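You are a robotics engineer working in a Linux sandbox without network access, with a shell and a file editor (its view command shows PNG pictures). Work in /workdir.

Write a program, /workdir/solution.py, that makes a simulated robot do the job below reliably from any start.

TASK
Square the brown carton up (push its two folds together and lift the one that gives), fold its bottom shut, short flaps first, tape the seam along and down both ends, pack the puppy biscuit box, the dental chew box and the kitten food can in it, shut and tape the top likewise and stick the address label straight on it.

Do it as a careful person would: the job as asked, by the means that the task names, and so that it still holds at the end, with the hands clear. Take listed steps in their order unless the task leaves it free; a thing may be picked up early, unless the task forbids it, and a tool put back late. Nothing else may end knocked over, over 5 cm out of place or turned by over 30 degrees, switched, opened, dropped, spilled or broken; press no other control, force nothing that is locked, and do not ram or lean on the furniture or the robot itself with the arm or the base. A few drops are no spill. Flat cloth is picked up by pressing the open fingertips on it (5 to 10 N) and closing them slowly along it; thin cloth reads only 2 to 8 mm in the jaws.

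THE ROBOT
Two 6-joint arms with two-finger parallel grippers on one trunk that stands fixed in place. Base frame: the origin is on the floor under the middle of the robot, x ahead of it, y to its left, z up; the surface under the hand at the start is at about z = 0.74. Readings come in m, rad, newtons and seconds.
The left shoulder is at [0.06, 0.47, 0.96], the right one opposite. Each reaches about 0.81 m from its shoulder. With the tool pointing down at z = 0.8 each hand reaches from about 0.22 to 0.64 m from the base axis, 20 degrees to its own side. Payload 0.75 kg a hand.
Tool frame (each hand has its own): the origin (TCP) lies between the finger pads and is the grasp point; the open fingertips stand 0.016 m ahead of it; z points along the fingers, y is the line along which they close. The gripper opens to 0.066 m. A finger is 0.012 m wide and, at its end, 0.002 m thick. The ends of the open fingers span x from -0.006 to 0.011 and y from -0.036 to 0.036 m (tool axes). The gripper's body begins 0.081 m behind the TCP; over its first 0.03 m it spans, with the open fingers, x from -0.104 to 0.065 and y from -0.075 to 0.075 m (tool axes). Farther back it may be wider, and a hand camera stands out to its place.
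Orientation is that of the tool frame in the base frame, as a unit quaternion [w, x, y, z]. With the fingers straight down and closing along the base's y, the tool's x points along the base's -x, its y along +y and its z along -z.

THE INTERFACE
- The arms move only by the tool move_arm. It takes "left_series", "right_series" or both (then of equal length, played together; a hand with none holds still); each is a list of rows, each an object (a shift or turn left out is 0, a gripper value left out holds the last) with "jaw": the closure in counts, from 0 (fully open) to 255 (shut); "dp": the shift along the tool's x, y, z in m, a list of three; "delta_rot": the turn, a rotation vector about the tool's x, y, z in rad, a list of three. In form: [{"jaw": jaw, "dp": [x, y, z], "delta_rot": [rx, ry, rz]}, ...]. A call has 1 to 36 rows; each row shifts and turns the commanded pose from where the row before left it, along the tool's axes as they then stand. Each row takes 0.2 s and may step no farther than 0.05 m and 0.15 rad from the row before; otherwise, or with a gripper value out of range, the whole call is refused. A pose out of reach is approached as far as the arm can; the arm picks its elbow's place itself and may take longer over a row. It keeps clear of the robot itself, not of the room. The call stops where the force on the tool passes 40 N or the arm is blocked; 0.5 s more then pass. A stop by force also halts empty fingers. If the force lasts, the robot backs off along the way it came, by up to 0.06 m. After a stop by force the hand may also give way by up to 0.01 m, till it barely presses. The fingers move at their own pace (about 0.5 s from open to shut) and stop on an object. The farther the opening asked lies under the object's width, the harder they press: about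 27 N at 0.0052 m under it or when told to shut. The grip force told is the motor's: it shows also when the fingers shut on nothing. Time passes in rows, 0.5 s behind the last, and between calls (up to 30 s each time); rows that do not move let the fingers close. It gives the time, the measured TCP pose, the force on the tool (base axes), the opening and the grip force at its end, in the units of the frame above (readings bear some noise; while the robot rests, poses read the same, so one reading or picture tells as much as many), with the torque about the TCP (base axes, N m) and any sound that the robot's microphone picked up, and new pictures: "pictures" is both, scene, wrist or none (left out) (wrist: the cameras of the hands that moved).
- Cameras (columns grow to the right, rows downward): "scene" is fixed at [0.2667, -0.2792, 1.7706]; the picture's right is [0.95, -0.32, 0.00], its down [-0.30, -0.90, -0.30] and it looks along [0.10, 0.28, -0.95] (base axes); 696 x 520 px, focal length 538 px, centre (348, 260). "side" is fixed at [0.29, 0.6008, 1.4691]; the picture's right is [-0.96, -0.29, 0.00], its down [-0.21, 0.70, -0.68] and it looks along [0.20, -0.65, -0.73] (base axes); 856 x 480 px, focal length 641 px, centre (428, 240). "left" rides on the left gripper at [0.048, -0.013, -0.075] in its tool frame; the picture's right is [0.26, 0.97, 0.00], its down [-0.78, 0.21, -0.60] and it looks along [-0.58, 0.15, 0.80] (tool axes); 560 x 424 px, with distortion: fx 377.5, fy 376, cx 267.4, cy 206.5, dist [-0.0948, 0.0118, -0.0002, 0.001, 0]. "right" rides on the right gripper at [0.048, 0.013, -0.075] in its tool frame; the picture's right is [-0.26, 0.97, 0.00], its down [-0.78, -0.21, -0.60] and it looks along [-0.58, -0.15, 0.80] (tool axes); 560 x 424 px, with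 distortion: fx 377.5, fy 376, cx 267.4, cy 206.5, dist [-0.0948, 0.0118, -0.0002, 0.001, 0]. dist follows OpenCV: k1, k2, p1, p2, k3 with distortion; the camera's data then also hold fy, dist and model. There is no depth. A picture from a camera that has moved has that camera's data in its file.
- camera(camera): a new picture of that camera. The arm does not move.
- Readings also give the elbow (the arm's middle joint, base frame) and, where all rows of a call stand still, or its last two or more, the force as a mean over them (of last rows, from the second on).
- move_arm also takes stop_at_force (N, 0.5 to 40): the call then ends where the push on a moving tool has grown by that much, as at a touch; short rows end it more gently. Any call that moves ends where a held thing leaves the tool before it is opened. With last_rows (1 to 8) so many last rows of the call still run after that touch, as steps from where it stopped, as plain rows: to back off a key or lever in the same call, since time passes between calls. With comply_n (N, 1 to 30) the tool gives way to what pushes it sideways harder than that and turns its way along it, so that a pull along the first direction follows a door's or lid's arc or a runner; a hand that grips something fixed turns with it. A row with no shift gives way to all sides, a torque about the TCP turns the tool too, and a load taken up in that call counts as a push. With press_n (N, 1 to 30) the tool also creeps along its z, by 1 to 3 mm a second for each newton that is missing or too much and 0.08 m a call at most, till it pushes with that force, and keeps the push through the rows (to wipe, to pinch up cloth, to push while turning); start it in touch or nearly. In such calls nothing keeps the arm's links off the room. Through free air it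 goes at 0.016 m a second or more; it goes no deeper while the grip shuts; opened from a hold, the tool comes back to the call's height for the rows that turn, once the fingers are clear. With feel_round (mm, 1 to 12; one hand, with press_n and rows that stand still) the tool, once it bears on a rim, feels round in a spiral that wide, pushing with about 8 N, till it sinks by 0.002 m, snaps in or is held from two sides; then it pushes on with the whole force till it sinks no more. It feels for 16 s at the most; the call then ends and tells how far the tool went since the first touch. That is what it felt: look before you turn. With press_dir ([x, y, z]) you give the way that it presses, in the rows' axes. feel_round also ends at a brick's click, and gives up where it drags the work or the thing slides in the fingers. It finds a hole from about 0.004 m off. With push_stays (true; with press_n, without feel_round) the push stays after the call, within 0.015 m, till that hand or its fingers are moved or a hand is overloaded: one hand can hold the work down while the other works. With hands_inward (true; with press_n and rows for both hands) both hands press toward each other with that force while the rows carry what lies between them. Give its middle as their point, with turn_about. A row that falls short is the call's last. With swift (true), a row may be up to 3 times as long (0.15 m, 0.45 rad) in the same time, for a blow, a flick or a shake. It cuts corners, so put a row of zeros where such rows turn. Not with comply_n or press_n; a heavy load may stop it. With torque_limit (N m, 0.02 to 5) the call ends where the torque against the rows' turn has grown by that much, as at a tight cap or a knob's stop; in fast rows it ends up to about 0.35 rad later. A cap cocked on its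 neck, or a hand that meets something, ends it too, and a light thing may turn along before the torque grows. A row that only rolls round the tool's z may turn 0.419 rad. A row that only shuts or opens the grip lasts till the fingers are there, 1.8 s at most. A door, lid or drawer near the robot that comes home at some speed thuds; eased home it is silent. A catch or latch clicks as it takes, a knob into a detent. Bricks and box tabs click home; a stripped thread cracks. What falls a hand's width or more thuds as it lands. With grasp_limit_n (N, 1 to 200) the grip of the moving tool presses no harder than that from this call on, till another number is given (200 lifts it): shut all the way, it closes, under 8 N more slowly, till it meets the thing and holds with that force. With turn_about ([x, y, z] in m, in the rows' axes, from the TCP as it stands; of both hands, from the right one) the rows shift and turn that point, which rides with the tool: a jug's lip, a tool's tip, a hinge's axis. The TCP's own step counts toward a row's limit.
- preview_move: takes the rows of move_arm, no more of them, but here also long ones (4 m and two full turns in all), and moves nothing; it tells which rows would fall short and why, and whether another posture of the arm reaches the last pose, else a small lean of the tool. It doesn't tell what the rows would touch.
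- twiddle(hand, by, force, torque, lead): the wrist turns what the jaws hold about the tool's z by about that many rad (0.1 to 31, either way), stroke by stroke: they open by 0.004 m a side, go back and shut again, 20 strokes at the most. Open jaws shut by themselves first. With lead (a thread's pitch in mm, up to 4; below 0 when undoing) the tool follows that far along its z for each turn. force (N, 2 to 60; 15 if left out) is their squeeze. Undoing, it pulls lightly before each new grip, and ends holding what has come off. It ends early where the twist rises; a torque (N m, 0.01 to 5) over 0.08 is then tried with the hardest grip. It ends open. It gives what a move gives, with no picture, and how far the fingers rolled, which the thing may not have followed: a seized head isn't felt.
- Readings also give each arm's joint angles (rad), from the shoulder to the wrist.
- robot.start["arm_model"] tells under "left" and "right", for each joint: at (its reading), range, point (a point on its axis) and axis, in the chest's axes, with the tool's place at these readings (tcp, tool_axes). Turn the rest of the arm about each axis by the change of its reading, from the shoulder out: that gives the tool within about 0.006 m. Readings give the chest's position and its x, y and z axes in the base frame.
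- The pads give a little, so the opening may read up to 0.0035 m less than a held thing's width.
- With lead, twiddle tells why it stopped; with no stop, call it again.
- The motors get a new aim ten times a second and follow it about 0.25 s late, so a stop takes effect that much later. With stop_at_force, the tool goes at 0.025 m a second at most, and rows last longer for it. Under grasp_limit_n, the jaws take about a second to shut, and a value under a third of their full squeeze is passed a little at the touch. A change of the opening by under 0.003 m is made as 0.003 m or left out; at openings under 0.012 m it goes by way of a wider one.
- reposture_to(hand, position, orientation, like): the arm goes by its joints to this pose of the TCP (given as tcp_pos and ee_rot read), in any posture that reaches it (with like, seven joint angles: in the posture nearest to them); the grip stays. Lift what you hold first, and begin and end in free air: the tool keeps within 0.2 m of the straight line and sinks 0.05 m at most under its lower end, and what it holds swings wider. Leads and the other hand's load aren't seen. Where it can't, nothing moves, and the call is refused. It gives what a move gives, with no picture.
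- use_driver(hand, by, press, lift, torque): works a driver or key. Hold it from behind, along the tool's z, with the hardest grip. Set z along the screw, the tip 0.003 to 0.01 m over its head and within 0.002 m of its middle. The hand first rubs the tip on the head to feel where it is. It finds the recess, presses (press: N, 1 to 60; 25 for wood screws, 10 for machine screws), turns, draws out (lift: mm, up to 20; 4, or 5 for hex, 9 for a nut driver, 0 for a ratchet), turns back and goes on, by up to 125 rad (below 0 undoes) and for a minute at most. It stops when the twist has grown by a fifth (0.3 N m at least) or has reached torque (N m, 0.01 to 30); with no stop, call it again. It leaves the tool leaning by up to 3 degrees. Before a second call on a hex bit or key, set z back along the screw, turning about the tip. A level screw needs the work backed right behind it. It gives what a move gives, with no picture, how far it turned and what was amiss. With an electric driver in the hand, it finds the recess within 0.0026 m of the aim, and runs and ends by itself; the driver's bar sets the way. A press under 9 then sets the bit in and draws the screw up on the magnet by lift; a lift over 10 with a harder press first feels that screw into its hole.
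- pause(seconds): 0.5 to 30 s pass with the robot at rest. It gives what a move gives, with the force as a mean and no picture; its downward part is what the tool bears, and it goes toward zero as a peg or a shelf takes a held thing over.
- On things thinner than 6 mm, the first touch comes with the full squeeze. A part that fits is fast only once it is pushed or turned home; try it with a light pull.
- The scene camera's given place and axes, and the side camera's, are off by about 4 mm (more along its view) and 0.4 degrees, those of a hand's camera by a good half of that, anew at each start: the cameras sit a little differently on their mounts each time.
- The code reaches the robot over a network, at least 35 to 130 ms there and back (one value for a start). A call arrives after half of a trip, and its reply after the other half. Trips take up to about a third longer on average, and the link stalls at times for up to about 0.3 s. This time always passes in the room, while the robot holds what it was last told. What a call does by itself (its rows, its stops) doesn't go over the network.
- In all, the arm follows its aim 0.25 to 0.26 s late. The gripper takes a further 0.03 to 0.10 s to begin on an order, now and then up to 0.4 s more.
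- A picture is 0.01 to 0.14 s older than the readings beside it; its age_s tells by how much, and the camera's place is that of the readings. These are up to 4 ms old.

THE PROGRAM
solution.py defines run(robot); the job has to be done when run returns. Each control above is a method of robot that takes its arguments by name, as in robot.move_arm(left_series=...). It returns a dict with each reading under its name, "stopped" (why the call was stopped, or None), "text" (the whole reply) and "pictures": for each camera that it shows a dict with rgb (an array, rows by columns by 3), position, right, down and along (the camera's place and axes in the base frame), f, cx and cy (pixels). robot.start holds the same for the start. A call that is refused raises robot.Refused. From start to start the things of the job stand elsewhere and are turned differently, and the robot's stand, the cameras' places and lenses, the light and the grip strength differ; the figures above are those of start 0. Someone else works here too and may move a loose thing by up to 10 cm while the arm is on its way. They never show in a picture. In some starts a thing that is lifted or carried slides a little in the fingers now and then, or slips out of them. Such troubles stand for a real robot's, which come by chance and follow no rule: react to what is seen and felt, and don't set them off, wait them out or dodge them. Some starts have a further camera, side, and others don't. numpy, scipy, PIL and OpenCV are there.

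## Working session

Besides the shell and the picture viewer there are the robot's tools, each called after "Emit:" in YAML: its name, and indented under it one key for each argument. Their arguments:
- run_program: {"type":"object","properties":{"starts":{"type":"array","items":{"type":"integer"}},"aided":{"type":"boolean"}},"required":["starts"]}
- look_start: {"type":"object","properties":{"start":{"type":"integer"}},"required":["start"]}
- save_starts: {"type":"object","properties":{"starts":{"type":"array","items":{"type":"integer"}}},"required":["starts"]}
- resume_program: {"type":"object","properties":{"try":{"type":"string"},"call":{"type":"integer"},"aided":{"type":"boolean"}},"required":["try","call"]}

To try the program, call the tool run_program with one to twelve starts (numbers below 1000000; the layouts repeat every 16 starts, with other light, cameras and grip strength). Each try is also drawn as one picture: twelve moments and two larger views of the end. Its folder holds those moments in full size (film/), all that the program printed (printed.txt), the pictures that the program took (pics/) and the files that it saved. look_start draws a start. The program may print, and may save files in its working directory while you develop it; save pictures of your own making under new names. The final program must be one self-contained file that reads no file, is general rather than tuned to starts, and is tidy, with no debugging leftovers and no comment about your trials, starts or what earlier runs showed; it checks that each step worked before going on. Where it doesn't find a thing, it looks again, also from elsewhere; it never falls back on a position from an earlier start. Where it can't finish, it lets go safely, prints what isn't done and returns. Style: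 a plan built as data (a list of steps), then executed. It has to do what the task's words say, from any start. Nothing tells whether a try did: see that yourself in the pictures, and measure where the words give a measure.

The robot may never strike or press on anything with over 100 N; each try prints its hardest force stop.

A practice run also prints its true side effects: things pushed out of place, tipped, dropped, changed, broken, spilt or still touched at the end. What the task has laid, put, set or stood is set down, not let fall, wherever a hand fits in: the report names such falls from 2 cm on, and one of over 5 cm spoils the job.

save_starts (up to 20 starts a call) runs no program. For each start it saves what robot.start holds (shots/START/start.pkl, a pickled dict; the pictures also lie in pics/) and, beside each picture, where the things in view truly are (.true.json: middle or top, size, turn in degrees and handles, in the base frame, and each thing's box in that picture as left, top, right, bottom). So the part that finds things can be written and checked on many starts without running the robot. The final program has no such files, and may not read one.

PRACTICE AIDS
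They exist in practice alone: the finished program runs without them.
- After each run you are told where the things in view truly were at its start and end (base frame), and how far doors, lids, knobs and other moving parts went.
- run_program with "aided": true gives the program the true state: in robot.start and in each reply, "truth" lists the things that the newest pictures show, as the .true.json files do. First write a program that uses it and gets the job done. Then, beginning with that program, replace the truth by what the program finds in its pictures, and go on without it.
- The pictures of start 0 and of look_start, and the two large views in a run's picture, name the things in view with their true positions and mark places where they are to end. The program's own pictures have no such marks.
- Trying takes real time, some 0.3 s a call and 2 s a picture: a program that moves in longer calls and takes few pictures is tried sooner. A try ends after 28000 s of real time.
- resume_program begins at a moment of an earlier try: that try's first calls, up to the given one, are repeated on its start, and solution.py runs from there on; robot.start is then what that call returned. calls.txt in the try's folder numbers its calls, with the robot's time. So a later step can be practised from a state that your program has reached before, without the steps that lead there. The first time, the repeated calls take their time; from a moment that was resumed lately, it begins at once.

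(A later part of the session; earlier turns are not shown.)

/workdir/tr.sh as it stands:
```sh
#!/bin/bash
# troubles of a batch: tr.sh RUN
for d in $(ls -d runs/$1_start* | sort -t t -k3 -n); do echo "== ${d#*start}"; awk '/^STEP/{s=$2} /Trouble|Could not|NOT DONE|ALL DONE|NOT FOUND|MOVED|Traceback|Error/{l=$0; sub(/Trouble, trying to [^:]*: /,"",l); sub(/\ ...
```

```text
truly, at the start (base frame, m): brown carton middle [0.451, -0.134, 0.742], turned -92.0 degrees; puppy biscuit box middle [0.478, 0.13, 0.759], turned 35.0 degrees; brown carton inside top [0.407, -0.132, 0.828], turned -92.0 degrees; dental chew box middle [0.333, 0.212, 0.756], turned 117.0 degrees; kitten food can middle [0.363, 0.093, 0.759], turned -91.0 degrees; address label middle [0.596, 0.11, 0.815], turned -81.0 degrees; blue ball middle [0.389, 0.301, 0.762], turned -90.0 degrees; orange ball middle [0.327, 0.301, 0.762], turned -90.0 degrees; thumb nut middle [0.47, 0.27, 0.747], turned -90.0 degrees; pompom teaser middle [0.56, 0.267, 0.778], turned -90.0 degrees; ball stand middle [0.358, 0.332, 0.744], turned -90.0 degrees; yellow ball middle [0.389, 0.363, 0.762], turned -90.0 degrees; green ball middle [0.327, 0.363, 0.762], turned -90.0 degrees; brown carton left bottom flap middle [0.363, -0.095, 0.749], turned to 0.0 degrees (shut 90.0, open 0.0); brown carton front bottom flap middle [0.357, -0.13, 0.742], turned to 0.0 degrees (shut 90.0, open 0.0); label feeder middle [0.622, 0.114, 0.777], turned -81.0 degrees
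truly, at the end (base frame, m): brown carton middle [0.374, -0.214, 0.792], turned 158.0 degrees; address label middle [0.417, -0.096, 0.845], turned -112.0 degrees; brown carton front top flap middle [0.39, -0.174, 0.843], turned to 90.1 degrees (shut 90.0, open 0.0); brown carton right top flap middle [0.333, -0.102, 0.839], turned to 90.0 degrees (shut 90.0, open 0.0); brown carton back top flap middle [0.42, -0.092, 0.843], turned to 90.3 degrees (shut 90.0, open 0.0); brown carton left top flap middle [0.478, -0.163, 0.839], turned to 90.0 degrees (shut 90.0, open 0.0); brown carton right wall middle [0.292, -0.087, 0.792], turned to 88.8 degrees (shut 90.0, open 0.0); brown carton back wall middle [0.436, -0.052, 0.792], turned to 91.2 degrees (shut 90.0, open 0.0); brown carton left wall middle [0.518, -0.179, 0.792], turned to 88.8 degrees (shut 90.0, open 0.0); label feeder middle [0.622, 0.114, 0.777], turned -81.0 degrees; orange ball middle [0.327, 0.301, 0.762], turned -90.0 degrees; blue ball middle [0.389, 0.301, 0.762], turned -90.0 degrees; thumb nut middle [0.47, 0.27, 0.747], turned -90.0 degrees; red tape gun middle [0.45, -0.491, 0.769], turned 8.0 degrees; pompom teaser middle [0.56, 0.267, 0.778], turned -90.0 degrees
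truly, parts that move: brown carton left bottom flap turns from 90 (shut) to 0 (open) degrees: 0 at the start, 0 to 137.6 on the way, 89.7 at the end; brown carton front bottom flap turns from 90 (shut) to 0 (open) degrees: 0 at the start, 0 to 90.3 on the way, 90 at the end; brown carton right bottom flap turns from 90 (shut) to 0 (open) degrees: -0 at the start, -0 to 137.5 on the way, 89.7 at the end; brown carton right wall turns from 90 (shut) to 0 (open) degrees: 2 at the start, 2 to 132 on the way, 88.8 at the end; brown carton back bottom flap turns from 90 (shut) to 0 (open) degrees: 0 at the start, 0 to 90.3 on the way, 90 at the end; brown carton back wall turns from 90 (shut) to 0 (open) degrees: 178 at the start, 48 to 178 on the way, 91.2 at the end; brown carton back top flap turns from 90 (shut) to 0 (open) degrees: 0 at the start, -0.3 to 90.3 on the way, 90.3 at the end; brown carton right top flap turns from 90 (shut) to 0 (open) degrees: -0 at the start, -0 to 127.8 on the way, 90 at the end

start 416: the program ran to its end; ended at 1072 s after 504 calls; force stops 0; side effects: none; picture: runs/150_start416/film.png
truly, at the start (base frame, m): brown carton middle [0.46, -0.113, 0.742], turned -90.0 degrees; puppy biscuit box middle [0.445, 0.137, 0.759], turned -86.0 degrees; brown carton inside top [0.415, -0.113, 0.828], turned -90.0 degrees; dental chew box middle [0.316, 0.192, 0.756], turned 68.0 degrees; kitten food can middle [0.369, 0.095, 0.759], turned -88.0 degrees; address label middle [0.575, 0.147, 0.815], turned -90.0 degrees; brown carton left bottom flap middle [0.37, -0.077, 0.749], turned to 0.0 degrees (shut 90.0, open 0.0); brown carton front bottom flap middle [0.366, -0.113, 0.742], turned to 0.0 degrees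 (shut 90.0, open 0.0); brown carton left wall middle [0.46, -0.077, 0.749], turned to 2.0 degrees (shut 90.0, open 0.0); brown carton back bottom flap middle [0.366, -0.282, 0.752], turned to 0.0 degrees (shut 90.0, open 0.0); brown carton left top flap middle [0.55, -0.077, 0.749], turned to 0.0 degrees (shut 90.0, open 0.0); brown carton back wall middle [0.46, -0.282, 0.752], turned to 178.0 degrees (shut 90.0, open 0.0); brown carton front top flap middle [0.554, -0.113, 0.742], turned to 0.0 degrees (shut 90.0, open 0.0); brown carton right bottom flap middle [0.37, -0.318, 0.745], turned to -0.0 degrees (shut 90.0, open 0.0); brown carton right wall middle [0.46, -0.318, 0.745], turned to 2.0 degrees (shut 90.0, open 0.0); orange ball middle [0.327, 0.301, 0.762], turned -90.0 degrees
truly, at the end (base frame, m): brown carton middle [0.367, -0.213, 0.792], turned 158.0 degrees; address label middle [0.409, -0.087, 0.845], turned -112.0 degrees; brown carton front top flap middle [0.383, -0.173, 0.843], turned to 90.1 degrees (shut 90.0, open 0.0); brown carton right top flap middle [0.326, -0.102, 0.839], turned to 90.0 degrees (shut 90.0, open 0.0); brown carton back top flap middle [0.413, -0.091, 0.843], turned to 90.3 degrees (shut 90.0, open 0.0); brown carton left top flap middle [0.471, -0.162, 0.839], turned to 90.0 degrees (shut 90.0, open 0.0); brown carton back wall middle [0.429, -0.051, 0.792], turned to 91.2 degrees (shut 90.0, open 0.0); brown carton right wall middle [0.285, -0.086, 0.792], turned to 88.8 degrees (shut 90.0, open 0.0); brown carton left wall middle [0.511, -0.178, 0.792], turned to 88.8 degrees (shut 90.0, open 0.0); brown carton back bottom flap middle [0.413, -0.091, 0.742], turned to 90.0 degrees (shut 90.0, open 0.0); label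 feeder middle [0.601, 0.147, 0.777], turned -90.0 degrees; orange ball middle [0.327, 0.301, 0.762], turned -90.0 degrees; blue ball middle [0.389, 0.301, 0.762], turned -90.0 degrees; thumb nut middle [0.47, 0.27, 0.747], turned -90.0 degrees; pompom teaser middle [0.56, 0.267, 0.778], turned -90.0 degrees; ball stand middle [0.358, 0.332, 0.744], turned -90.0 degrees
truly, parts that move: brown carton left bottom flap turns from 90 (shut) to 0 (open) degrees: 0 at the start, 0 to 137.2 on the way, 89.7 at the end; brown carton front bottom flap turns from 90 (shut) to 0 (open) degrees: 0 at the start, 0 to 90.3 on the way, 90 at the end; brown carton left wall turns from 90 (shut) to 0 (open) degrees: 2 at the start, 2 to 134.4 on the way, 88.8 at the end; brown carton back bottom flap turns from 90 (shut) to 0 (open) degrees: 0 at the start, 0 to 90.3 on the way, 90 at the end; brown carton left top flap turns from 90 (shut) to 0 (open) degrees: 0 at the start, 0 to 130.5 on the way, 90 at the end; brown carton back wall turns from 90 (shut) to 0 (open) degrees: 178 at the start, 45.6 to 178 on the way, 91.2 at the end; brown carton front top flap turns from 90 (shut) to 0 (open) degrees: 0 at the start, -1.2 to 90.3 on the way, 90.1 at the end; brown carton right bottom flap turns from 90 (shut) to 0 (open) degrees: -0 at the start, -0 to 137.3 on the way, 89.7 at the end

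start 417: the program ran to its end; ended at 220 s after 135 calls; force stops 0; side effects: none; picture: runs/150_start417/film.png
truly, at the start (base frame, m): brown carton middle [0.46, -0.113, 0.742], turned -90.0 degrees; puppy biscuit box middle [0.481, 0.086, 0.759], turned 70.0 degrees; brown carton inside top [0.415, -0.113, 0.828], turned -90.0 degrees; dental chew box middle [0.313, 0.223, 0.756], turned 93.0 degrees; kitten food can middle [0.317, 0.087, 0.759], turned 77.0 degrees; address label middle [0.575, 0.147, 0.815], turned -90.0 degrees; orange ball middle [0.327, 0.301, 0.762], turned -90.0 degrees; blue ball middle [0.389, 0.301, 0.762], turned -90.0 degrees; brown carton left bottom flap middle [0.37, -0.077, 0.749], turned to 0.0 degrees (shut 90.0, open 0.0); brown carton front bottom flap middle [0.366, -0.113, 0.742], turned to 0.0 degrees (shut 90.0, open 0.0); green ball middle [0.327, 0.363, 0.762], turned -90.0 degrees; ball stand middle [0.358, 0.332, 0.744], turned -90.0 degrees; thumb nut middle [0.47, 0.27, 0.747], turned -90.0 degrees; yellow ball middle [0.389, 0.363, 0.762], turned -90.0 degrees; brown carton left wall middle [0.46, -0.077, 0.749], turned to 2.0 degrees (shut 90.0, open 0.0); brown carton back bottom flap middle [0.366, -0.282, 0.752], turned to 0.0 degrees (shut 90.0, open 0.0)
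truly, at the end (base frame, m): puppy biscuit box middle [0.433, 0.12, 0.759], turned 69.0 degrees; brown carton inside top [0.36, -0.159, 0.842], turned -104.0 degrees; dental chew box middle [0.313, 0.223, 0.756], turned 93.0 degrees; kitten food can middle [0.317, 0.087, 0.759], turned 77.0 degrees; address label middle [0.575, 0.147, 0.815], turned -90.0 degrees; brown carton left wall middle [0.422, -0.14, 0.768], turned to 2.0 degrees (shut 90.0, open 0.0); brown carton left bottom flap middle [0.336, -0.119, 0.756], turned to -1.1 degrees (shut 90.0, open 0.0); brown carton back wall middle [0.373, -0.339, 0.777], turned to 178.0 degrees (shut 90.0, open 0.0); brown carton front bottom flap middle [0.324, -0.153, 0.75], turned to 1.4 degrees (shut 90.0, open 0.0); brown carton left top flap middle [0.509, -0.161, 0.781], turned to -0.4 degrees (shut 90.0, open 0.0); brown carton front top flap middle [0.505, -0.197, 0.776], turned to 0.2 degrees (shut 90.0, open 0.0); brown carton back bottom flap middle [0.282, -0.317, 0.764], turned to -1.0 degrees (shut 90.0, open 0.0); brown carton back top flap middle [0.463, -0.361, 0.791], turned to -1.6 degrees (shut 90.0, open 0.0); brown carton right wall middle [0.365, -0.374, 0.771], turned to 2.0 degrees (shut 90.0, open 0.0); brown carton right top flap middle [0.451, -0.395, 0.785], turned to 1.9 degrees (shut 90.0, open 0.0)
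truly, parts that move: brown carton left bottom flap turns from 90 (shut) to 0 (open) degrees: 0 at the start, -1.1 to 0 on the way, -1.1 at the end; brown carton front bottom flap turns from 90 (shut) to 0 (open) degrees: 0 at the start, 0 to 1.4 on the way, 1.4 at the end; brown carton left wall turns from 90 (shut) to 0 (open) degrees: 2 at the start, 2 to 2.1 on the way, 2 at the end; brown carton back bottom flap turns from 90 (shut) to 0 (open) degrees: 0 at the start, -1.2 to 0 on the way, -1 at the end; brown carton right bottom flap turns from 90 (shut) to 0 (open) degrees: -0 at the start, -0 to 0.9 on the way, 0.8 at the end; brown carton right wall turns from 90 (shut) to 0 (open) degrees: 2 at the start, 2 to 2.1 on the way, 2 at the end; brown carton back wall turns from 90 (shut) to 0 (open) degrees: 178 at the start, 177.9 to 178 on the way, 178 at the end; brown carton right top flap turns from 90 (shut) to 0 (open) degrees: -0 at the start, -0 to 1.9 on the way, 1.9 at the end

start 418: the program ran to its end; ended at 1075 s after 499 calls; force stops 0; side effects: none; picture: runs/150_start418/film.png
truly, at the start (base frame, m): brown carton middle [0.412, -0.149, 0.742], turned -92.0 degrees; puppy biscuit box middle [0.422, 0.121, 0.759], turned 24.0 degrees; brown carton inside top [0.368, -0.148, 0.828], turned -92.0 degrees; dental chew box middle [0.388, 0.031, 0.756], turned -9.0 degrees; kitten food can middle [0.287, 0.036, 0.759], turned -108.0 degrees; address label middle [0.535, 0.052, 0.815], turned -94.0 degrees; blue ball middle [0.339, 0.251, 0.762], turned -90.0 degrees; thumb nut middle [0.42, 0.22, 0.747], turned -90.0 degrees; orange ball middle [0.277, 0.251, 0.762], turned -90.0 degrees; brown carton left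 bottom flap middle [0.323, -0.111, 0.749], turned to 0.0 degrees (shut 90.0, open 0.0); label feeder middle [0.561, 0.051, 0.777], turned -94.0 degrees; pompom teaser middle [0.51, 0.217, 0.778], turned -90.0 degrees; brown carton left wall middle [0.413, -0.114, 0.749], turned to 2.0 degrees (shut 90.0, open 0.0); brown carton front bottom flap middle [0.319, -0.146, 0.742], turned to 0.0 degrees (shut 90.0, open 0.0); brown carton back bottom flap middle [0.313, -0.316, 0.752], turned to 0.0 degrees (shut 90.0, open 0.0); brown carton back wall middle [0.407, -0.319, 0.752], turned to 178.0 degrees (shut 90.0, open 0.0)
truly, at the end (base frame, m): brown carton middle [0.348, -0.188, 0.792], turned 149.0 degrees; address label middle [0.414, -0.076, 0.845], turned -121.0 degrees; brown carton front top flap middle [0.37, -0.151, 0.843], turned to 90.2 degrees (shut 90.0, open 0.0); brown carton right top flap middle [0.324, -0.071, 0.839], turned to 90.0 degrees (shut 90.0, open 0.0); brown carton back top flap middle [0.412, -0.074, 0.843], turned to 90.3 degrees (shut 90.0, open 0.0); brown carton left top flap middle [0.458, -0.154, 0.839], turned to 90.0 degrees (shut 90.0, open 0.0); brown carton back wall middle [0.434, -0.037, 0.792], turned to 91.3 degrees (shut 90.0, open 0.0); brown carton right wall middle [0.287, -0.05, 0.792], turned to 88.7 degrees (shut 90.0, open 0.0); brown carton left wall middle [0.495, -0.176, 0.792], turned to 88.7 degrees (shut 90.0, open 0.0); brown carton right bottom flap middle [0.324, -0.071, 0.745], turned to 89.7 degrees (shut 90.0, open 0.0); brown carton back bottom flap middle [0.412, -0.074, 0.742], turned to 90.0 degrees (shut 90.0, open 0.0); label feeder middle [0.561, 0.051, 0.777], turned -94.0 degrees; blue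 ball middle [0.339, 0.251, 0.762], turned -90.0 degrees; thumb nut middle [0.42, 0.22, 0.747], turned -90.0 degrees; pompom teaser middle [0.51, 0.217, 0.778], turned -90.0 degrees; orange ball middle [0.277, 0.251, 0.762], turned -90.0 degrees
truly, parts that move: brown carton left bottom flap turns from 90 (shut) to 0 (open) degrees: 0 at the start, 0 to 137.2 on the way, 89.7 at the end; brown carton left wall turns from 90 (shut) to 0 (open) degrees: 2 at the start, 2 to 131.8 on the way, 88.7 at the end; brown carton front bottom flap turns from 90 (shut) to 0 (open) degrees: 0 at the start, -0.1 to 90.3 on the way, 90.1 at the end; brown carton back bottom flap turns from 90 (shut) to 0 (open) degrees: 0 at the start, 0 to 90.3 on the way, 90 at the end; brown carton back wall turns from 90 (shut) to 0 (open) degrees: 178 at the start, 48.2 to 178 on the way, 91.3 at the end; brown carton right bottom flap turns from 90 (shut) to 0 (open) degrees: -0 at the start, -0 to 137.1 on the way, 89.7 at the end; brown carton back top flap turns from 90 (shut) to 0 (open) degrees: 0 at the start, -0.6 to 90.3 on the way, 90.3 at the end; brown carton right top flap turns from 90 (shut) to 0 (open) degrees: -0 at the start, -0 to 127.8 on the way, 90 at the end

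start 419: the program ran to its end; ended at 629 s after 294 calls; force stops 0; side effects: none; picture: runs/150_start419/film.png
truly, at the start (base frame, m): brown carton middle [0.373, -0.189, 0.742], turned -88.0 degrees; puppy biscuit box middle [0.409, 0.07, 0.759], turned -117.0 degrees; brown carton inside top [0.328, -0.191, 0.828], turned -88.0 degrees; dental chew box middle [0.319, 0.175, 0.756], turned -173.0 degrees; kitten food can middle [0.293, 0.07, 0.759], turned -81.0 degrees; address label middle [0.544, 0.123, 0.815], turned -95.0 degrees; brown carton left bottom flap middle [0.281, -0.158, 0.749], turned to 0.0 degrees (shut 90.0, open 0.0); brown carton left wall middle [0.371, -0.154, 0.749], turned to 2.0 degrees (shut 90.0, open 0.0); brown carton front bottom flap middle [0.279, -0.193, 0.742], turned to 0.0 degrees (shut 90.0, open 0.0); blue ball middle [0.339, 0.251, 0.762], turned -90.0 degrees; orange ball middle [0.277, 0.251, 0.762], turned -90.0 degrees; thumb nut middle [0.42, 0.22, 0.747], turned -90.0 degrees; pompom teaser middle [0.51, 0.217, 0.778], turned -90.0 degrees; brown carton left top flap middle [0.461, -0.151, 0.749], turned to 0.0 degrees (shut 90.0, open 0.0); label feeder middle [0.57, 0.121, 0.777], turned -95.0 degrees; brown carton front top flap middle [0.466, -0.186, 0.742], turned to 0.0 degrees (shut 90.0, open 0.0)
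truly, at the end (base frame, m): brown carton middle [0.464, -0.297, 0.864], turned 101.0 degrees; puppy biscuit box middle [0.409, 0.07, 0.759], turned -117.0 degrees; brown carton inside top [0.403, -0.221, 0.862], turned 101.0 degrees; dental chew box middle [0.319, 0.175, 0.756], turned -173.0 degrees; kitten food can middle [0.293, 0.07, 0.759], turned -81.0 degrees; address label middle [0.544, 0.123, 0.815], turned -95.0 degrees; brown carton right wall middle [0.446, -0.209, 0.985], turned to 88.8 degrees (shut 90.0, open 0.0); brown carton right bottom flap middle [0.4, -0.219, 0.942], turned to 89.9 degrees (shut 90.0, open 0.0); brown carton right top flap middle [0.534, -0.192, 0.985], turned to 0.1 degrees (shut 90.0, open 0.0); brown carton back bottom flap middle [0.389, -0.179, 0.864], turned to 90.2 degrees (shut 90.0, open 0.0); brown carton back wall middle [0.43, -0.127, 0.863], turned to 91.2 degrees (shut 90.0, open 0.0); brown carton front bottom flap middle [0.406, -0.265, 0.863], turned to 90.2 degrees (shut 90.0, open 0.0); brown carton back top flap middle [0.522, -0.109, 0.863], turned to 0.8 degrees (shut 90.0, open 0.0); brown carton front top flap middle [0.556, -0.278, 0.864], turned to 0.6 degrees (shut 90.0, open 0.0); brown carton left bottom flap middle [0.401, -0.224, 0.785], turned to 89.9 degrees (shut 90.0, open 0.0); brown carton left wall middle [0.447, -0.215, 0.742], turned to 88.8 degrees (shut 90.0, open 0.0)
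truly, parts that move: brown carton left bottom flap turns from 90 (shut) to 0 (open) degrees: 0 at the start, 0 to 136.6 on the way, 89.9 at the end; brown carton left wall turns from 90 (shut) to 0 (open) degrees: 2 at the start, 2 to 133.1 on the way, 88.8 at the end; brown carton front bottom flap turns from 90 (shut) to 0 (open) degrees: 0 at the start, -1.5 to 90.3 on the way, 90.2 at the end; brown carton left top flap turns from 90 (shut) to 0 (open) degrees: 0 at the start, 0 to 0.9 on the way, 0.9 at the end; brown carton front top flap turns from 90 (shut) to 0 (open) degrees: 0 at the start, -2.2 to 1.7 on the way, 0.6 at the end; brown carton back wall turns from 90 (shut) to 0 (open) degrees: 178 at the start, 46.9 to 178 on the way, 91.2 at the end; brown carton back bottom flap turns from 90 (shut) to 0 (open) degrees: 0 at the start, -1.5 to 90.3 on the way, 90.2 at the end; brown carton back top flap turns from 90 (shut) to 0 (open) degrees: 0 at the start, -0.1 to 4.6 on the way, 0.8 at the end

start 420: the program ran to its end; ended at 1161 s after 541 calls; force stops 0; side effects: none; picture: runs/150_start420/film.png
truly, at the start (base frame, m): brown carton middle [0.493, -0.005, 0.742], turned -84.0 degrees; puppy biscuit box middle [0.467, 0.215, 0.759], turned -90.0 degrees; brown carton inside top [0.449, -0.009, 0.828], turned -84.0 degrees; dental chew box middle [0.362, 0.3, 0.756], turned -76.0 degrees; kitten food can middle [0.325, 0.179, 0.759], turned -85.0 degrees; address label middle [0.555, 0.2, 0.815], turned -87.0 degrees; brown carton front bottom flap middle [0.4, -0.014, 0.742], turned to 0.0 degrees (shut 90.0, open 0.0); brown carton left bottom flap middle [0.4, 0.021, 0.749], turned to 0.0 degrees (shut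 90.0, open 0.0); brown carton back bottom flap middle [0.418, -0.183, 0.752], turned to 0.0 degrees (shut 90.0, open 0.0); brown carton left wall middle [0.489, 0.03, 0.749], turned to 2.0 degrees (shut 90.0, open 0.0); brown carton right bottom flap middle [0.425, -0.218, 0.745], turned to -0.0 degrees (shut 90.0, open 0.0); orange ball middle [0.327, 0.401, 0.762], turned -90.0 degrees; brown carton back wall middle [0.511, -0.174, 0.752], turned to 178.0 degrees (shut 90.0, open 0.0); blue ball middle [0.389, 0.401, 0.762], turned -90.0 degrees; thumb nut middle [0.47, 0.371, 0.747], turned -90.0 degrees; brown carton right wall middle [0.515, -0.209, 0.745], turned to 2.0 degrees (shut 90.0, open 0.0)
truly, at the end (base frame, m): brown carton middle [0.372, -0.207, 0.792], turned 158.0 degrees; address label middle [0.416, -0.084, 0.845], turned -112.0 degrees; brown carton front top flap middle [0.388, -0.167, 0.843], turned to 90.2 degrees (shut 90.0, open 0.0); brown carton right top flap middle [0.33, -0.096, 0.839], turned to 90.0 degrees (shut 90.0, open 0.0); brown carton back top flap middle [0.417, -0.085, 0.843], turned to 90.3 degrees (shut 90.0, open 0.0); brown carton left top flap middle [0.475, -0.157, 0.839], turned to 90.0 degrees (shut 90.0, open 0.0); brown carton right wall middle [0.29, -0.08, 0.792], turned to 88.7 degrees (shut 90.0, open 0.0); brown carton back wall middle [0.434, -0.045, 0.792], turned to 91.3 degrees (shut 90.0, open 0.0); brown carton left wall middle [0.515, -0.172, 0.792], turned to 88.7 degrees (shut 90.0, open 0.0); brown carton front bottom flap middle [0.388, -0.167, 0.742], turned to 90.0 degrees (shut 90.0, open 0.0); red tape gun middle [0.478, -0.398, 0.769], turned 23.0 degrees; label feeder middle [0.581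, 0.202, 0.777], turned -87.0 degrees
truly, parts that move: brown carton front bottom flap turns from 90 (shut) to 0 (open) degrees: 0 at the start, 0 to 90.3 on the way, 90 at the end; brown carton left bottom flap turns from 90 (shut) to 0 (open) degrees: 0 at the start, -0.7 to 137.7 on the way, 89.7 at the end; brown carton back bottom flap turns from 90 (shut) to 0 (open) degrees: 0 at the start, 0 to 90.3 on the way, 90 at the end; brown carton left wall turns from 90 (shut) to 0 (open) degrees: 2 at the start, 2 to 132.9 on the way, 88.7 at the end; brown carton right bottom flap turns from 90 (shut) to 0 (open) degrees: -0 at the start, -0 to 137.6 on the way, 89.7 at the end; brown carton back wall turns from 90 (shut) to 0 (open) degrees: 178 at the start, 47.1 to 178 on the way, 91.3 at the end; brown carton right wall turns from 90 (shut) to 0 (open) degrees: 2 at the start, 2 to 132.9 on the way, 88.7 at the end; brown carton back top flap turns from 90 (shut) to 0 (open) degrees: 0 at the start, -0.4 to 90.3 on the way, 90.3 at the end
```

```bash
cd /workdir; ./tr.sh 150 | cut -c1-220; sed -n 8,48p runs/150_start417/log.txt | cut -c1-200; tail -5 runs/150_start417/log.txt | cut -c1-200
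```

```text
== 400
  10:255    MOVED [363] puppy biscuit box [404,-287,766]->[333,-174,767]
  14:353 ALL DONE
  checks 1x1
== 403
  14:353 ALL DONE
  checks 1x1
== 411
  12:361    MOVED [511] red tape gun [500,-510,783]->[497,-509,771]
  14:389 ALL DONE
  checks 1x1 12x1
== 412
  1:23    MOVED [45] kitten food can [284,20,759]->[285,55,759]
  7:168    MOVED [238] puppy biscuit box [432,142,759]->[400,139,759]
  14:366 ALL DONE
  checks 1x1
== 413
  7:152    MOVED [220] puppy biscuit box [456,122,759]->[421,124,759]
  12:333    MOVED [466] red tape gun [518,-502,782]->[515,-502,770]
  14:361 ALL DONE
  checks 1x1
== 414
  1:23    MOVED [45] puppy biscuit box [427,100,758]->[396,118,759]
  1:32    MOVED [55] kitten food can [320,52,759]->[307,74,759]
  14:377 ALL DONE
  checks 1x1
== 415
  14:353 ALL DONE
  checks 1x1
== 416
  14:352 ALL DONE
  checks 1x1
== 417
  1:16    MOVED [36] puppy biscuit box [483,85,759]->[434,117,759]
  1:29 the carton tilts and does not open.
  1:45 a move was stopped (stopped in row 4 (right hand): the arm was blocked; the commanded pose is now the mea
  1:50   see[81] brown carton q0.56/4 NOT FOUND C[415,-175,758] y-104 t6 wall=2.0 
  1:51   see[86] brown carton q0.54/4 NOT FOUND C[415,-175,762] y-104 t8 wall=2.0 
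  1:52   see[92] brown carton q0.52/3 NOT FOUND C[415,-175,762] y-104 t8 wall=2.0 
  1:53 the brown carton is not to be seen.
  1:57   see[97] brown carton q0.63/4 NOT FOUND wall=2.0 
  1:58   see[102] brown carton q0.54/2 NOT FOUND C[415,-175,762] y-104 t8 wall=2.0 
  1:59   see[107] brown carton q0.55/3 NOT FOUND C[415,-175,762] y-104 t8 wall=2.0 
  1:60   see[114] brown carton q0.56/4 NOT FOUND C[415,-175,762] y-104 t8 wall=2.0 
  1:61 the brown carton is not to be seen.
  1:65   see[119] brown carton q0.64/4 NOT FOUND wall=2.0 
  1:66   see[124] brown carton q0.52/2 NOT FOUND C[415,-175,762] y-104 t8 wall=2.0 
  1:67   see[129] brown carton q0.57/3 NOT FOUND C[415,-175,762] y-104 t8 wall=2.0 
  1:68   see[135] brown carton q0.52/3 NOT FOUND C[415,-175,762] y-104 t8 wall=2.0 
  1:69 the brown carton is not to be seen.
  1:70 NOT DONE square the carton up
  checks 1x1
== 418
  14:348 ALL DONE
  checks 1x1
== 419
  6:150   see[223] brown carton q0.41/6 NOT FOUND C[464,-297,864] y101 t91 wall=89 bb=90 fb=90 lb=90 rb=90 
  6:151   see[228] brown carton q0.37/8 NOT FOUND C[464,-297,864] y101 t91 wall=89 bb=90 fb=90 rb=90 
  6:152   see[234] brown carton q0.35/8 NOT FOUND C[464,-297,864] y101 t91 wall=89 bb=90 fb=90 lb=90 rb=90 
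  6:153 the brown carton is not to be seen.
  6:158   see[244] brown carton q0.40/4 NOT FOUND C[464,-297,864] y101 t91 wall=89 bb=90 fb=90 lb=90 rb=90 
  6:159   see[249] brown carton q0.35/5 NOT FOUND C[464,-297,864] y101 t91 wall=89 bb=90 fb=90 rb=90 
  6:160   see[254] brown carton q0.32/5 NOT FOUND C[464,-297,864] y101 t91 wall=89 bb=90 fb=90 lb=90 rb=90 
  6:161 the brown carton is not to be seen.
  6:166   see[264] brown carton q0.40/5 NOT FOUND C[464,-297,864] y101 t91 wall=89 bb=90 fb=90 lb=90 rb=90 
  6:167   see[269] brown carton q0.37/4 NOT FOUND C[464,-297,864] y101 t91 wall=89 bb=90 fb=90 rb=90 
  6:168   see[274] brown carton q0.31/4 NOT FOUND C[464,-297,864] y101 t91 wall=89 bb=90 fb=90 lb=90 rb=90 
  6:169 the brown carton is not to be seen.
  6:174   see[284] brown carton q0.40/5 NOT FOUND C[464,-297,864] y101 t91 wall=89 bb=90 fb=90 lb=90 rb=90 
  6:175   see[289] brown carton q0.37/5 NOT FOUND C[464,-297,864] y101 t91 wall=89 bb=90 fb=90 rb=90 
  6:176   see[294] brown carton q0.31/5 NOT FOUND C[464,-297,864] y101 t91 wall=89 bb=90 fb=90 lb=90 rb=90 
  6:177 the brown carton is not to be seen.
  6:178 NOT DONE turn the carton over
  checks 1x1
== 420
  1:25 a move was stopped (stopped in row 4 (right hand): the arm was blocked; the commanded pose is now the mea
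  1:54    MOVED [86] red tape gun [483,-393,769]->[490,-427,769]
  7:178    MOVED [249] puppy biscuit box [468,214,759]->[418,187,759]
  10:289    MOVED [403] puppy biscuit box [416,-271,766]->[348,-130,767]
  14:387 ALL DONE
  checks 1x2
STEP 1 square the carton up [30] t=56.1
  plan scripts 0.9 along:0.035 left_tilt:15 right_tilt:15 left_roll:-1 slide:0.07
  plan nudging 0.2 heading:150 far:0.06 roll:90
  plan nudging 0.2 heading:150 far:0.06 roll:90
  see[32] puppy biscui q0.80/1 [482,94] -110 err[1,8] 0.5 z0.759 t0
   .[33] l[482,94,793] m[-1,-1,-1] F[1,-1,1] w20 C[460,-113,742] y-90 t0 wall=2.0  
   .[34] l[482,94,776] m[-2,1,-4] F[0,0,5] w20 C[460,-113,742] y-90 t0 wall=2.0  
   .[35] l[482,94,776] m[1,0,-4] F[-6,5,9] w20 C[460,-113,742] y-90 t0 wall=2.0  
   MOVED [36] puppy biscuit box [483,85,759]->[434,117,759]
   .[36] l[431,124,848] m[1,1,-5] F[0,0,-2] w20 C[460,-113,742] y-90 t0 wall=2.0  
  see[40] puppy biscui q0.76/1 [434,122] -109 err[0,5] 0.5 z0.759 t0
  plan squaring 1.3 along:0.02 right_tilt:15 slide:0.09
  see[43] brown carton q0.51/4 [464,-109] [89,178,0,0,0,0] err[2,4,0] -1.1 | C[460,-113,742] y-90 t0 wall=2.0 
   .[44] l[447,25,762] m[0,1,-1] F[0,0,2] w0 r[437,-400,772] m[1,1,-1] F[0,0,1] w24 C[460,-113,742] y-90 t0 wall=2.0  
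   .[45] l[447,25,741] m[-1,-1,-2] F[-4,2,3] w0 r[437,-417,748] m[-3,-1,-3] F[-2,0,3] w24 C[460,-113,742] y-90 t0 wall=2.0  
   .[46] l[447,25,741] m[-2,-1,-5] F[-4,4,6] w0 r[437,-417,748] m[-2,-1,-4] F[-12,-3,18] w23 C[460,-113,742] y-90 t0 wall=2.0  
   .[47] l[446,12,742] m[4,1,-6] F[-4,13,4] w0 r[437,-387,752] m[4,1,-3] F[0,-10,-2] w25 C[464,-112,742] y-91 t0 wall=2.0  
   .[48] l[446,12,742] m[5,-1,-5] F[-4,24,1] w0 r[437,-387,752] m[3,1,-3] F[-2,-21,-3] w27 C[465,-114,742] y-91 t0 wall=2.0  
   .[49] l[446,12,742] m[5,-1,-4] F[-3,24,0] w0 r[437,-386,770] m[3,0,-3] F[0,-21,-2] w27 C[465,-114,747] y-91 t2 wall=2.0  
   .[50] l[446,12,742] m[6,-1,-6] F[1,10,3] w0 r[438,-365,831] m[8,-13,-1] F[-1,-14,-1] w26 C[467,-111,765] y-90 t11 wall=2.0  
   .[51] l[447,24,744] m[2,-1,-4] F[5,-4,-3] w0 r[437,-399,754] m[3,0,-3] F[2,0,-2] w24 C[463,-112,742] y-91 t0 wall=2.0  
Trouble, trying to square the carton up: the carton tilts and does not open.
   .[52]  C[463,-112,742] y-91 t0 wall=2.0  
   .[53]  C[463,-112,742] y-91 t0 wall=2.0  
   .[54] l[449,37,807] m[0,-1,0] F[0,1,-2] w0 r[433,-410,798] m[0,-1,0] F[0,0,-2] w24 C[463,-112,742] y-91 t0 wall=2.0  
  see[56] brown carton q0.81/1 [466,-107] [90,179,0,0,0,0] err[3,5,-2] 0.6 | C[463,-112,742] y-91 t0 wall=2.0 
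  see[61] brown carton q0.73/1 [466,-107] [90,179,0,0,0,0] err[3,5,-2] 0.6 | C[463,-112,742] y-91 t0 wall=2.0 
  CHECK FAILED
  plan scripts 1.6 along:0.035 right_tilt:15 slide:0.09
  plan squaring 1.6 along:0.035 right_tilt:15 slide:0.09
  see[64] brown carton q0.54/1 [467,-108] [90,179,0,0,0,0] err[5,4,-2] 0.9 | C[463,-112,742] y-91 t0 wall=2.0 
   .[65] l[432,26,762] m[2,1,-1] F[0,0,1] w0 r[430,-399,771] m[-1,-1,-2] F[1,0,1] w24 C[463,-112,742] y-91 t0 wall=2.0  
   .[66] l[432,26,741] m[-1,1,-3] F[-2,1,3] w0 r[430,-416,748] m[-2,0,-3] F[-2,1,3] w24 C[463,-112,742] y-91 t0 wall=2.0  
   .[67] l[432,26,741] m[-1,1,-4] F[-6,7,6] w0 r[430,-416,748] m[-2,-1,-4] F[-10,-3,17] w23 C[463,-112,742] y-91 t0 wall=2.0  
   .[68] l[432,13,742] m[8,9,-6] F[-4,19,4] w0 r[430,-386,751] m[6,-14,-4] F[0,-18,-1] w21 C[474,-105,742] y-92 t0 wall=2.1  
   TXT 69 stopped in row 4 (right hand): the arm was blocked; the commanded pose is now the measured one
   .[69] l[443,22,736] m[0,0,0] F[0,0,1] w0 r[436,-402,747] m[0,0,0] F[-1,-2,0] w24 C[477,-105,742] y-92 t0 wall=2.0  
Trouble, trying to square the carton up: a move was stopped (stopped in row 4 (right hand): the arm was blocked; the commanded pose is now the measured one).
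   .[70]  C[478,-107,743] y-93 t1 wall=2.0  
   .[71]  C[478,-108,744] y-93 t1 wall=2.0  
   .[72] l[443,34,803] m[3,-3,14] F[0,-1,-3] w0 r[428,-412,794] m[5,1,8] F[0,0,-2] w24 C[472,-95,798] y-96 t12 wall=2.0  
  see[129] brown carton q0.57/3 NOT FOUND C[415,-175,762] y-104 t8 wall=2.0 
  see[135] brown carton q0.52/3 NOT FOUND C[415,-175,762] y-104 t8 wall=2.0 
Trouble, trying to recover: the brown carton is not to be seen.
NOT DONE square the carton up
END [135] t=219.0
```

```bash
cd /workdir && awk '/^STEP 6/{p=1} p' runs/150_start419/log.txt | cut -c1-230 | head -70
```

```text
STEP 6 turn the carton over [199] t=505.6
  plan scripts 0.6 to_x:0.44 to_y:-0.22 to_yaw:10 way:(-1, 166) left_roll:-40 left_tilts:(14, 22) right_tilts:(8, 22)
  plan turning_over 0.6 to_x:0.44 to_y:-0.22 to_yaw:10 way:(-1, 166) left_roll:-40 left_tilts:(14, 22) right_tilts:(8, 22)
   .[201] l[410,-64,857] m[-3,-1,1] F[-4,3,1] w0 r[320,-252,861] m[-2,-3,-2] F[0,0,2] w60 C[335,-233,876] y-25 t90 wall=89 bb=90 fb=90 lb=90 rb=90  
   .[202] l[403,-77,857] m[2,1,0] F[4,12,0] w0 r[327,-239,861] m[1,1,1] F[-7,-12,-3] w60 C[337,-231,877] y-26 t90 wall=89 bb=90 fb=90 lb=90 rb=90  
   .[203] l[403,-77,929] m[0,1,-2] F[5,8,-3] w0 r[327,-239,932] m[1,3,3] F[-4,-8,-3] w60 C[335,-231,950] y-26 t92 wall=89 bb=90 fb=90 lb=90 rb=90  
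   .[204] l[405,-80,929] m[-3,1,-1] F[9,4,-3] w0 r[337,-246,932] m[0,1,-1] F[-5,-9,1] w60 C[341,-238,945] y-22 t89 wall=89 bb=90 fb=90 lb=90 rb=90  
   .[205] l[406,-84,929] m[-4,0,-1] F[7,5,-4] w0 r[348,-253,932] m[0,1,0] F[-4,-8,2] w60 C[349,-245,941] y-19 t89 wall=89 bb=90 fb=90 lb=90 rb=90  
   .[206] l[408,-88,929] m[-4,0,-3] F[7,5,-4] w0 r[358,-259,932] m[0,2,1] F[-4,-7,1] w60 C[356,-251,938] y-16 t89 wall=89 bb=90 fb=90 lb=90 rb=90  
   .[207] l[410,-92,924] m[-7,-1,-4] F[6,3,-4] w0 r[369,-266,928] m[0,2,1] F[-3,-8,4] w60 C[366,-259,929] y-12 t89 wall=89 bb=90 fb=90 lb=90 rb=90  
   .[208] l[411,-96,908] m[-3,0,-5] F[3,8,-1] w0 r[380,-272,912] m[-2,4,0] F[-3,-7,1] w60 C[374,-263,906] y-15 t88 wall=89 bb=90 fb=90 lb=90 rb=90  
   .[209] l[413,-100,899] m[-4,0,-5] F[3,7,-1] w0 r[390,-278,903] m[-2,4,0] F[-2,-7,2] w60 C[386,-269,892] y-93 t88 wall=89 bb=90 fb=90 lb=90 rb=90  
   .[210] l[414,-105,899] m[-1,1,-2] F[6,4,-4] w0 r[401,-283,903] m[-4,5,0] F[-4,-7,2] w60 C[397,-274,888] y-172 t87 wall=89 bb=90 fb=90 lb=90 rb=90  
   .[211] l[415,-110,899] m[1,2,0] F[5,3,-3] w0 r[412,-289,903] m[-4,6,-1] F[-3,-6,3] w60 C[409,-279,883] y-175 t87 wall=89 bb=90 fb=90 lb=90 rb=90  
   .[212] l[417,-115,893] m[1,2,2] F[2,6,-1] w0 r[423,-294,897] m[-6,8,-1] F[-4,-7,2] w60 C[412,-282,872] y-170 t84 wall=89 bb=90 fb=90 lb=90 rb=90  
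   .[213] l[418,-120,878] m[-1,0,4] F[0,10,3] w0 r[434,-299,882] m[-2,6,3] F[-2,-6,5] w60 C[424,-291,871] y-172 t88 wall=89 bb=90 fb=90 lb=90 rb=90  
   .[214] l[420,-126,855] m[2,0,14] F[-2,11,6] w0 r[445,-303,859] m[-1,6,4] F[0,-6,7] w60 C[440,-297,872] y-175 t91 wall=89 bb=90 fb=90 lb=90 rb=90  
   .[215] l[421,-132,827] m[8,0,18] F[-4,14,6] w0 r[455,-308,831] m[-2,5,3] F[-2,-10,7] w60 C[461,-300,864] y100 t91 wall=89 bb=90 fb=90 lb=90 rb=90  
   .[216] l[421,-132,803] m[-2,-3,8] F[-2,9,1] w0 r[455,-308,807] m[-1,4,3] F[4,-9,-2] w60 C[464,-301,864] y101 t91 wall=89 bb=90 fb=90 lb=90 rb=90  
   .[217] l[418,-112,803] m[1,2,3] F[2,-3,-4] w0 r[459,-327,807] m[0,1,-1] F[-3,1,2] w60 C[464,-297,864] y101 t91 wall=89 bb=90 fb=90 lb=90 rb=90  
   .[218] l[414,-93,903] m[1,1,3] F[3,-4,-1] w0 r[462,-347,907] m[-1,1,0] F[-1,0,-2] w60 C[464,-297,864] y101 t91 wall=89 bb=90 fb=90 lb=90 rb=90  
  see[223] brown carton q0.41/6 NOT FOUND C[464,-297,864] y101 t91 wall=89 bb=90 fb=90 lb=90 rb=90 
  see[228] brown carton q0.37/8 NOT FOUND C[464,-297,864] y101 t91 wall=89 bb=90 fb=90 rb=90 
  see[234] brown carton q0.35/8 NOT FOUND C[464,-297,864] y101 t91 wall=89 bb=90 fb=90 lb=90 rb=90 
Trouble, trying to turn the carton over: the brown carton is not to be seen.
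   .[235]  C[464,-297,864] y101 t91 wall=89 bb=90 fb=90 lb=90 rb=90  
   .[236]  C[464,-297,864] y101 t91 wall=89 bb=90 fb=90 lb=90 rb=90  
   .[237] l[275,-103,1147] m[-2,-2,1] F[-2,5,-3] w66 r[294,-234,1172] m[-1,1,-2] F[-1,-1,-2] w66 C[464,-297,864] y101 t91 wall=89 bb=90 fb=90 lb=90 rb=90  
  see[239] brown carton q0.46/7 [446,-220] [11,90,-37,8,3,-1] err[-6,19,-111] 0.2 | C[464,-297,864] y101 t91 wall=89 bb=90 fb=90 lb=90 rb=90 
  see[244] brown carton q0.40/4 NOT FOUND C[464,-297,864] y101 t91 wall=89 bb=90 fb=90 lb=90 rb=90 
  see[249] brown carton q0.35/5 NOT FOUND C[464,-297,864] y101 t91 wall=89 bb=90 fb=90 rb=90 
  see[254] brown carton q0.32/5 NOT FOUND C[464,-297,864] y101 t91 wall=89 bb=90 fb=90 lb=90 rb=90 
Trouble, trying to recover: the brown carton is not to be seen.
   .[255]  C[464,-297,864] y101 t91 wall=89 bb=90 fb=90 lb=90 rb=90  
   .[256]  C[464,-297,864] y101 t91 wall=89 bb=90 fb=90 lb=90 rb=90  
   .[257] l[282,-103,1146] m[0,1,2] F[-2,6,-4] w66 r[304,-236,1173] m[-3,1,-2] F[-1,-1,-3] w66 C[464,-297,864] y101 t91 wall=89 bb=90 fb=90 lb=90 rb=90  
  see[259] brown carton q0.44/5 [446,-220] [11,90,-37,11,6,-1] err[-6,19,-111] 0.2 | C[464,-297,864] y101 t91 wall=89 bb=90 fb=90 lb=90 rb=90 
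  see[264] brown carton q0.40/5 NOT FOUND C[464,-297,864] y101 t91 wall=89 bb=90 fb=90 lb=90 rb=90 
  see[269] brown carton q0.37/4 NOT FOUND C[464,-297,864] y101 t91 wall=89 bb=90 fb=90 rb=90 
  see[274] brown carton q0.31/4 NOT FOUND C[464,-297,864] y101 t91 wall=89 bb=90 fb=90 lb=90 rb=90 
Trouble, trying to recover: the brown carton is not to be seen.
   .[275]  C[464,-297,864] y101 t91 wall=89 bb=90 fb=90 lb=90 rb=90  
   .[276]  C[464,-297,864] y101 t91 wall=89 bb=90 fb=90 lb=90 rb=90  
   .[277] l[283,-103,1151] m[0,1,1] F[-2,7,-3] w66 r[305,-238,1174] m[-3,2,-3] F[0,-2,-2] w66 C[464,-297,864] y101 t91 wall=89 bb=90 fb=90 lb=90 rb=90  
  see[279] brown carton q0.44/5 [446,-220] [11,90,-37,8,6,-1] err[-6,19,-111] 0.2 | C[464,-297,864] y101 t91 wall=89 bb=90 fb=90 lb=90 rb=90 
  see[284] brown carton q0.40/5 NOT FOUND C[464,-297,864] y101 t91 wall=89 bb=90 fb=90 lb=90 rb=90 
  see[289] brown carton q0.37/5 NOT FOUND C[464,-297,864] y101 t91 wall=89 bb=90 fb=90 rb=90 
  see[294] brown carton q0.31/5 NOT FOUND C[464,-297,864] y101 t91 wall=89 bb=90 fb=90 lb=90 rb=90 
Trouble, trying to recover: the brown carton is not to be seen.
NOT DONE turn the carton over
END [294] t=628.4
```

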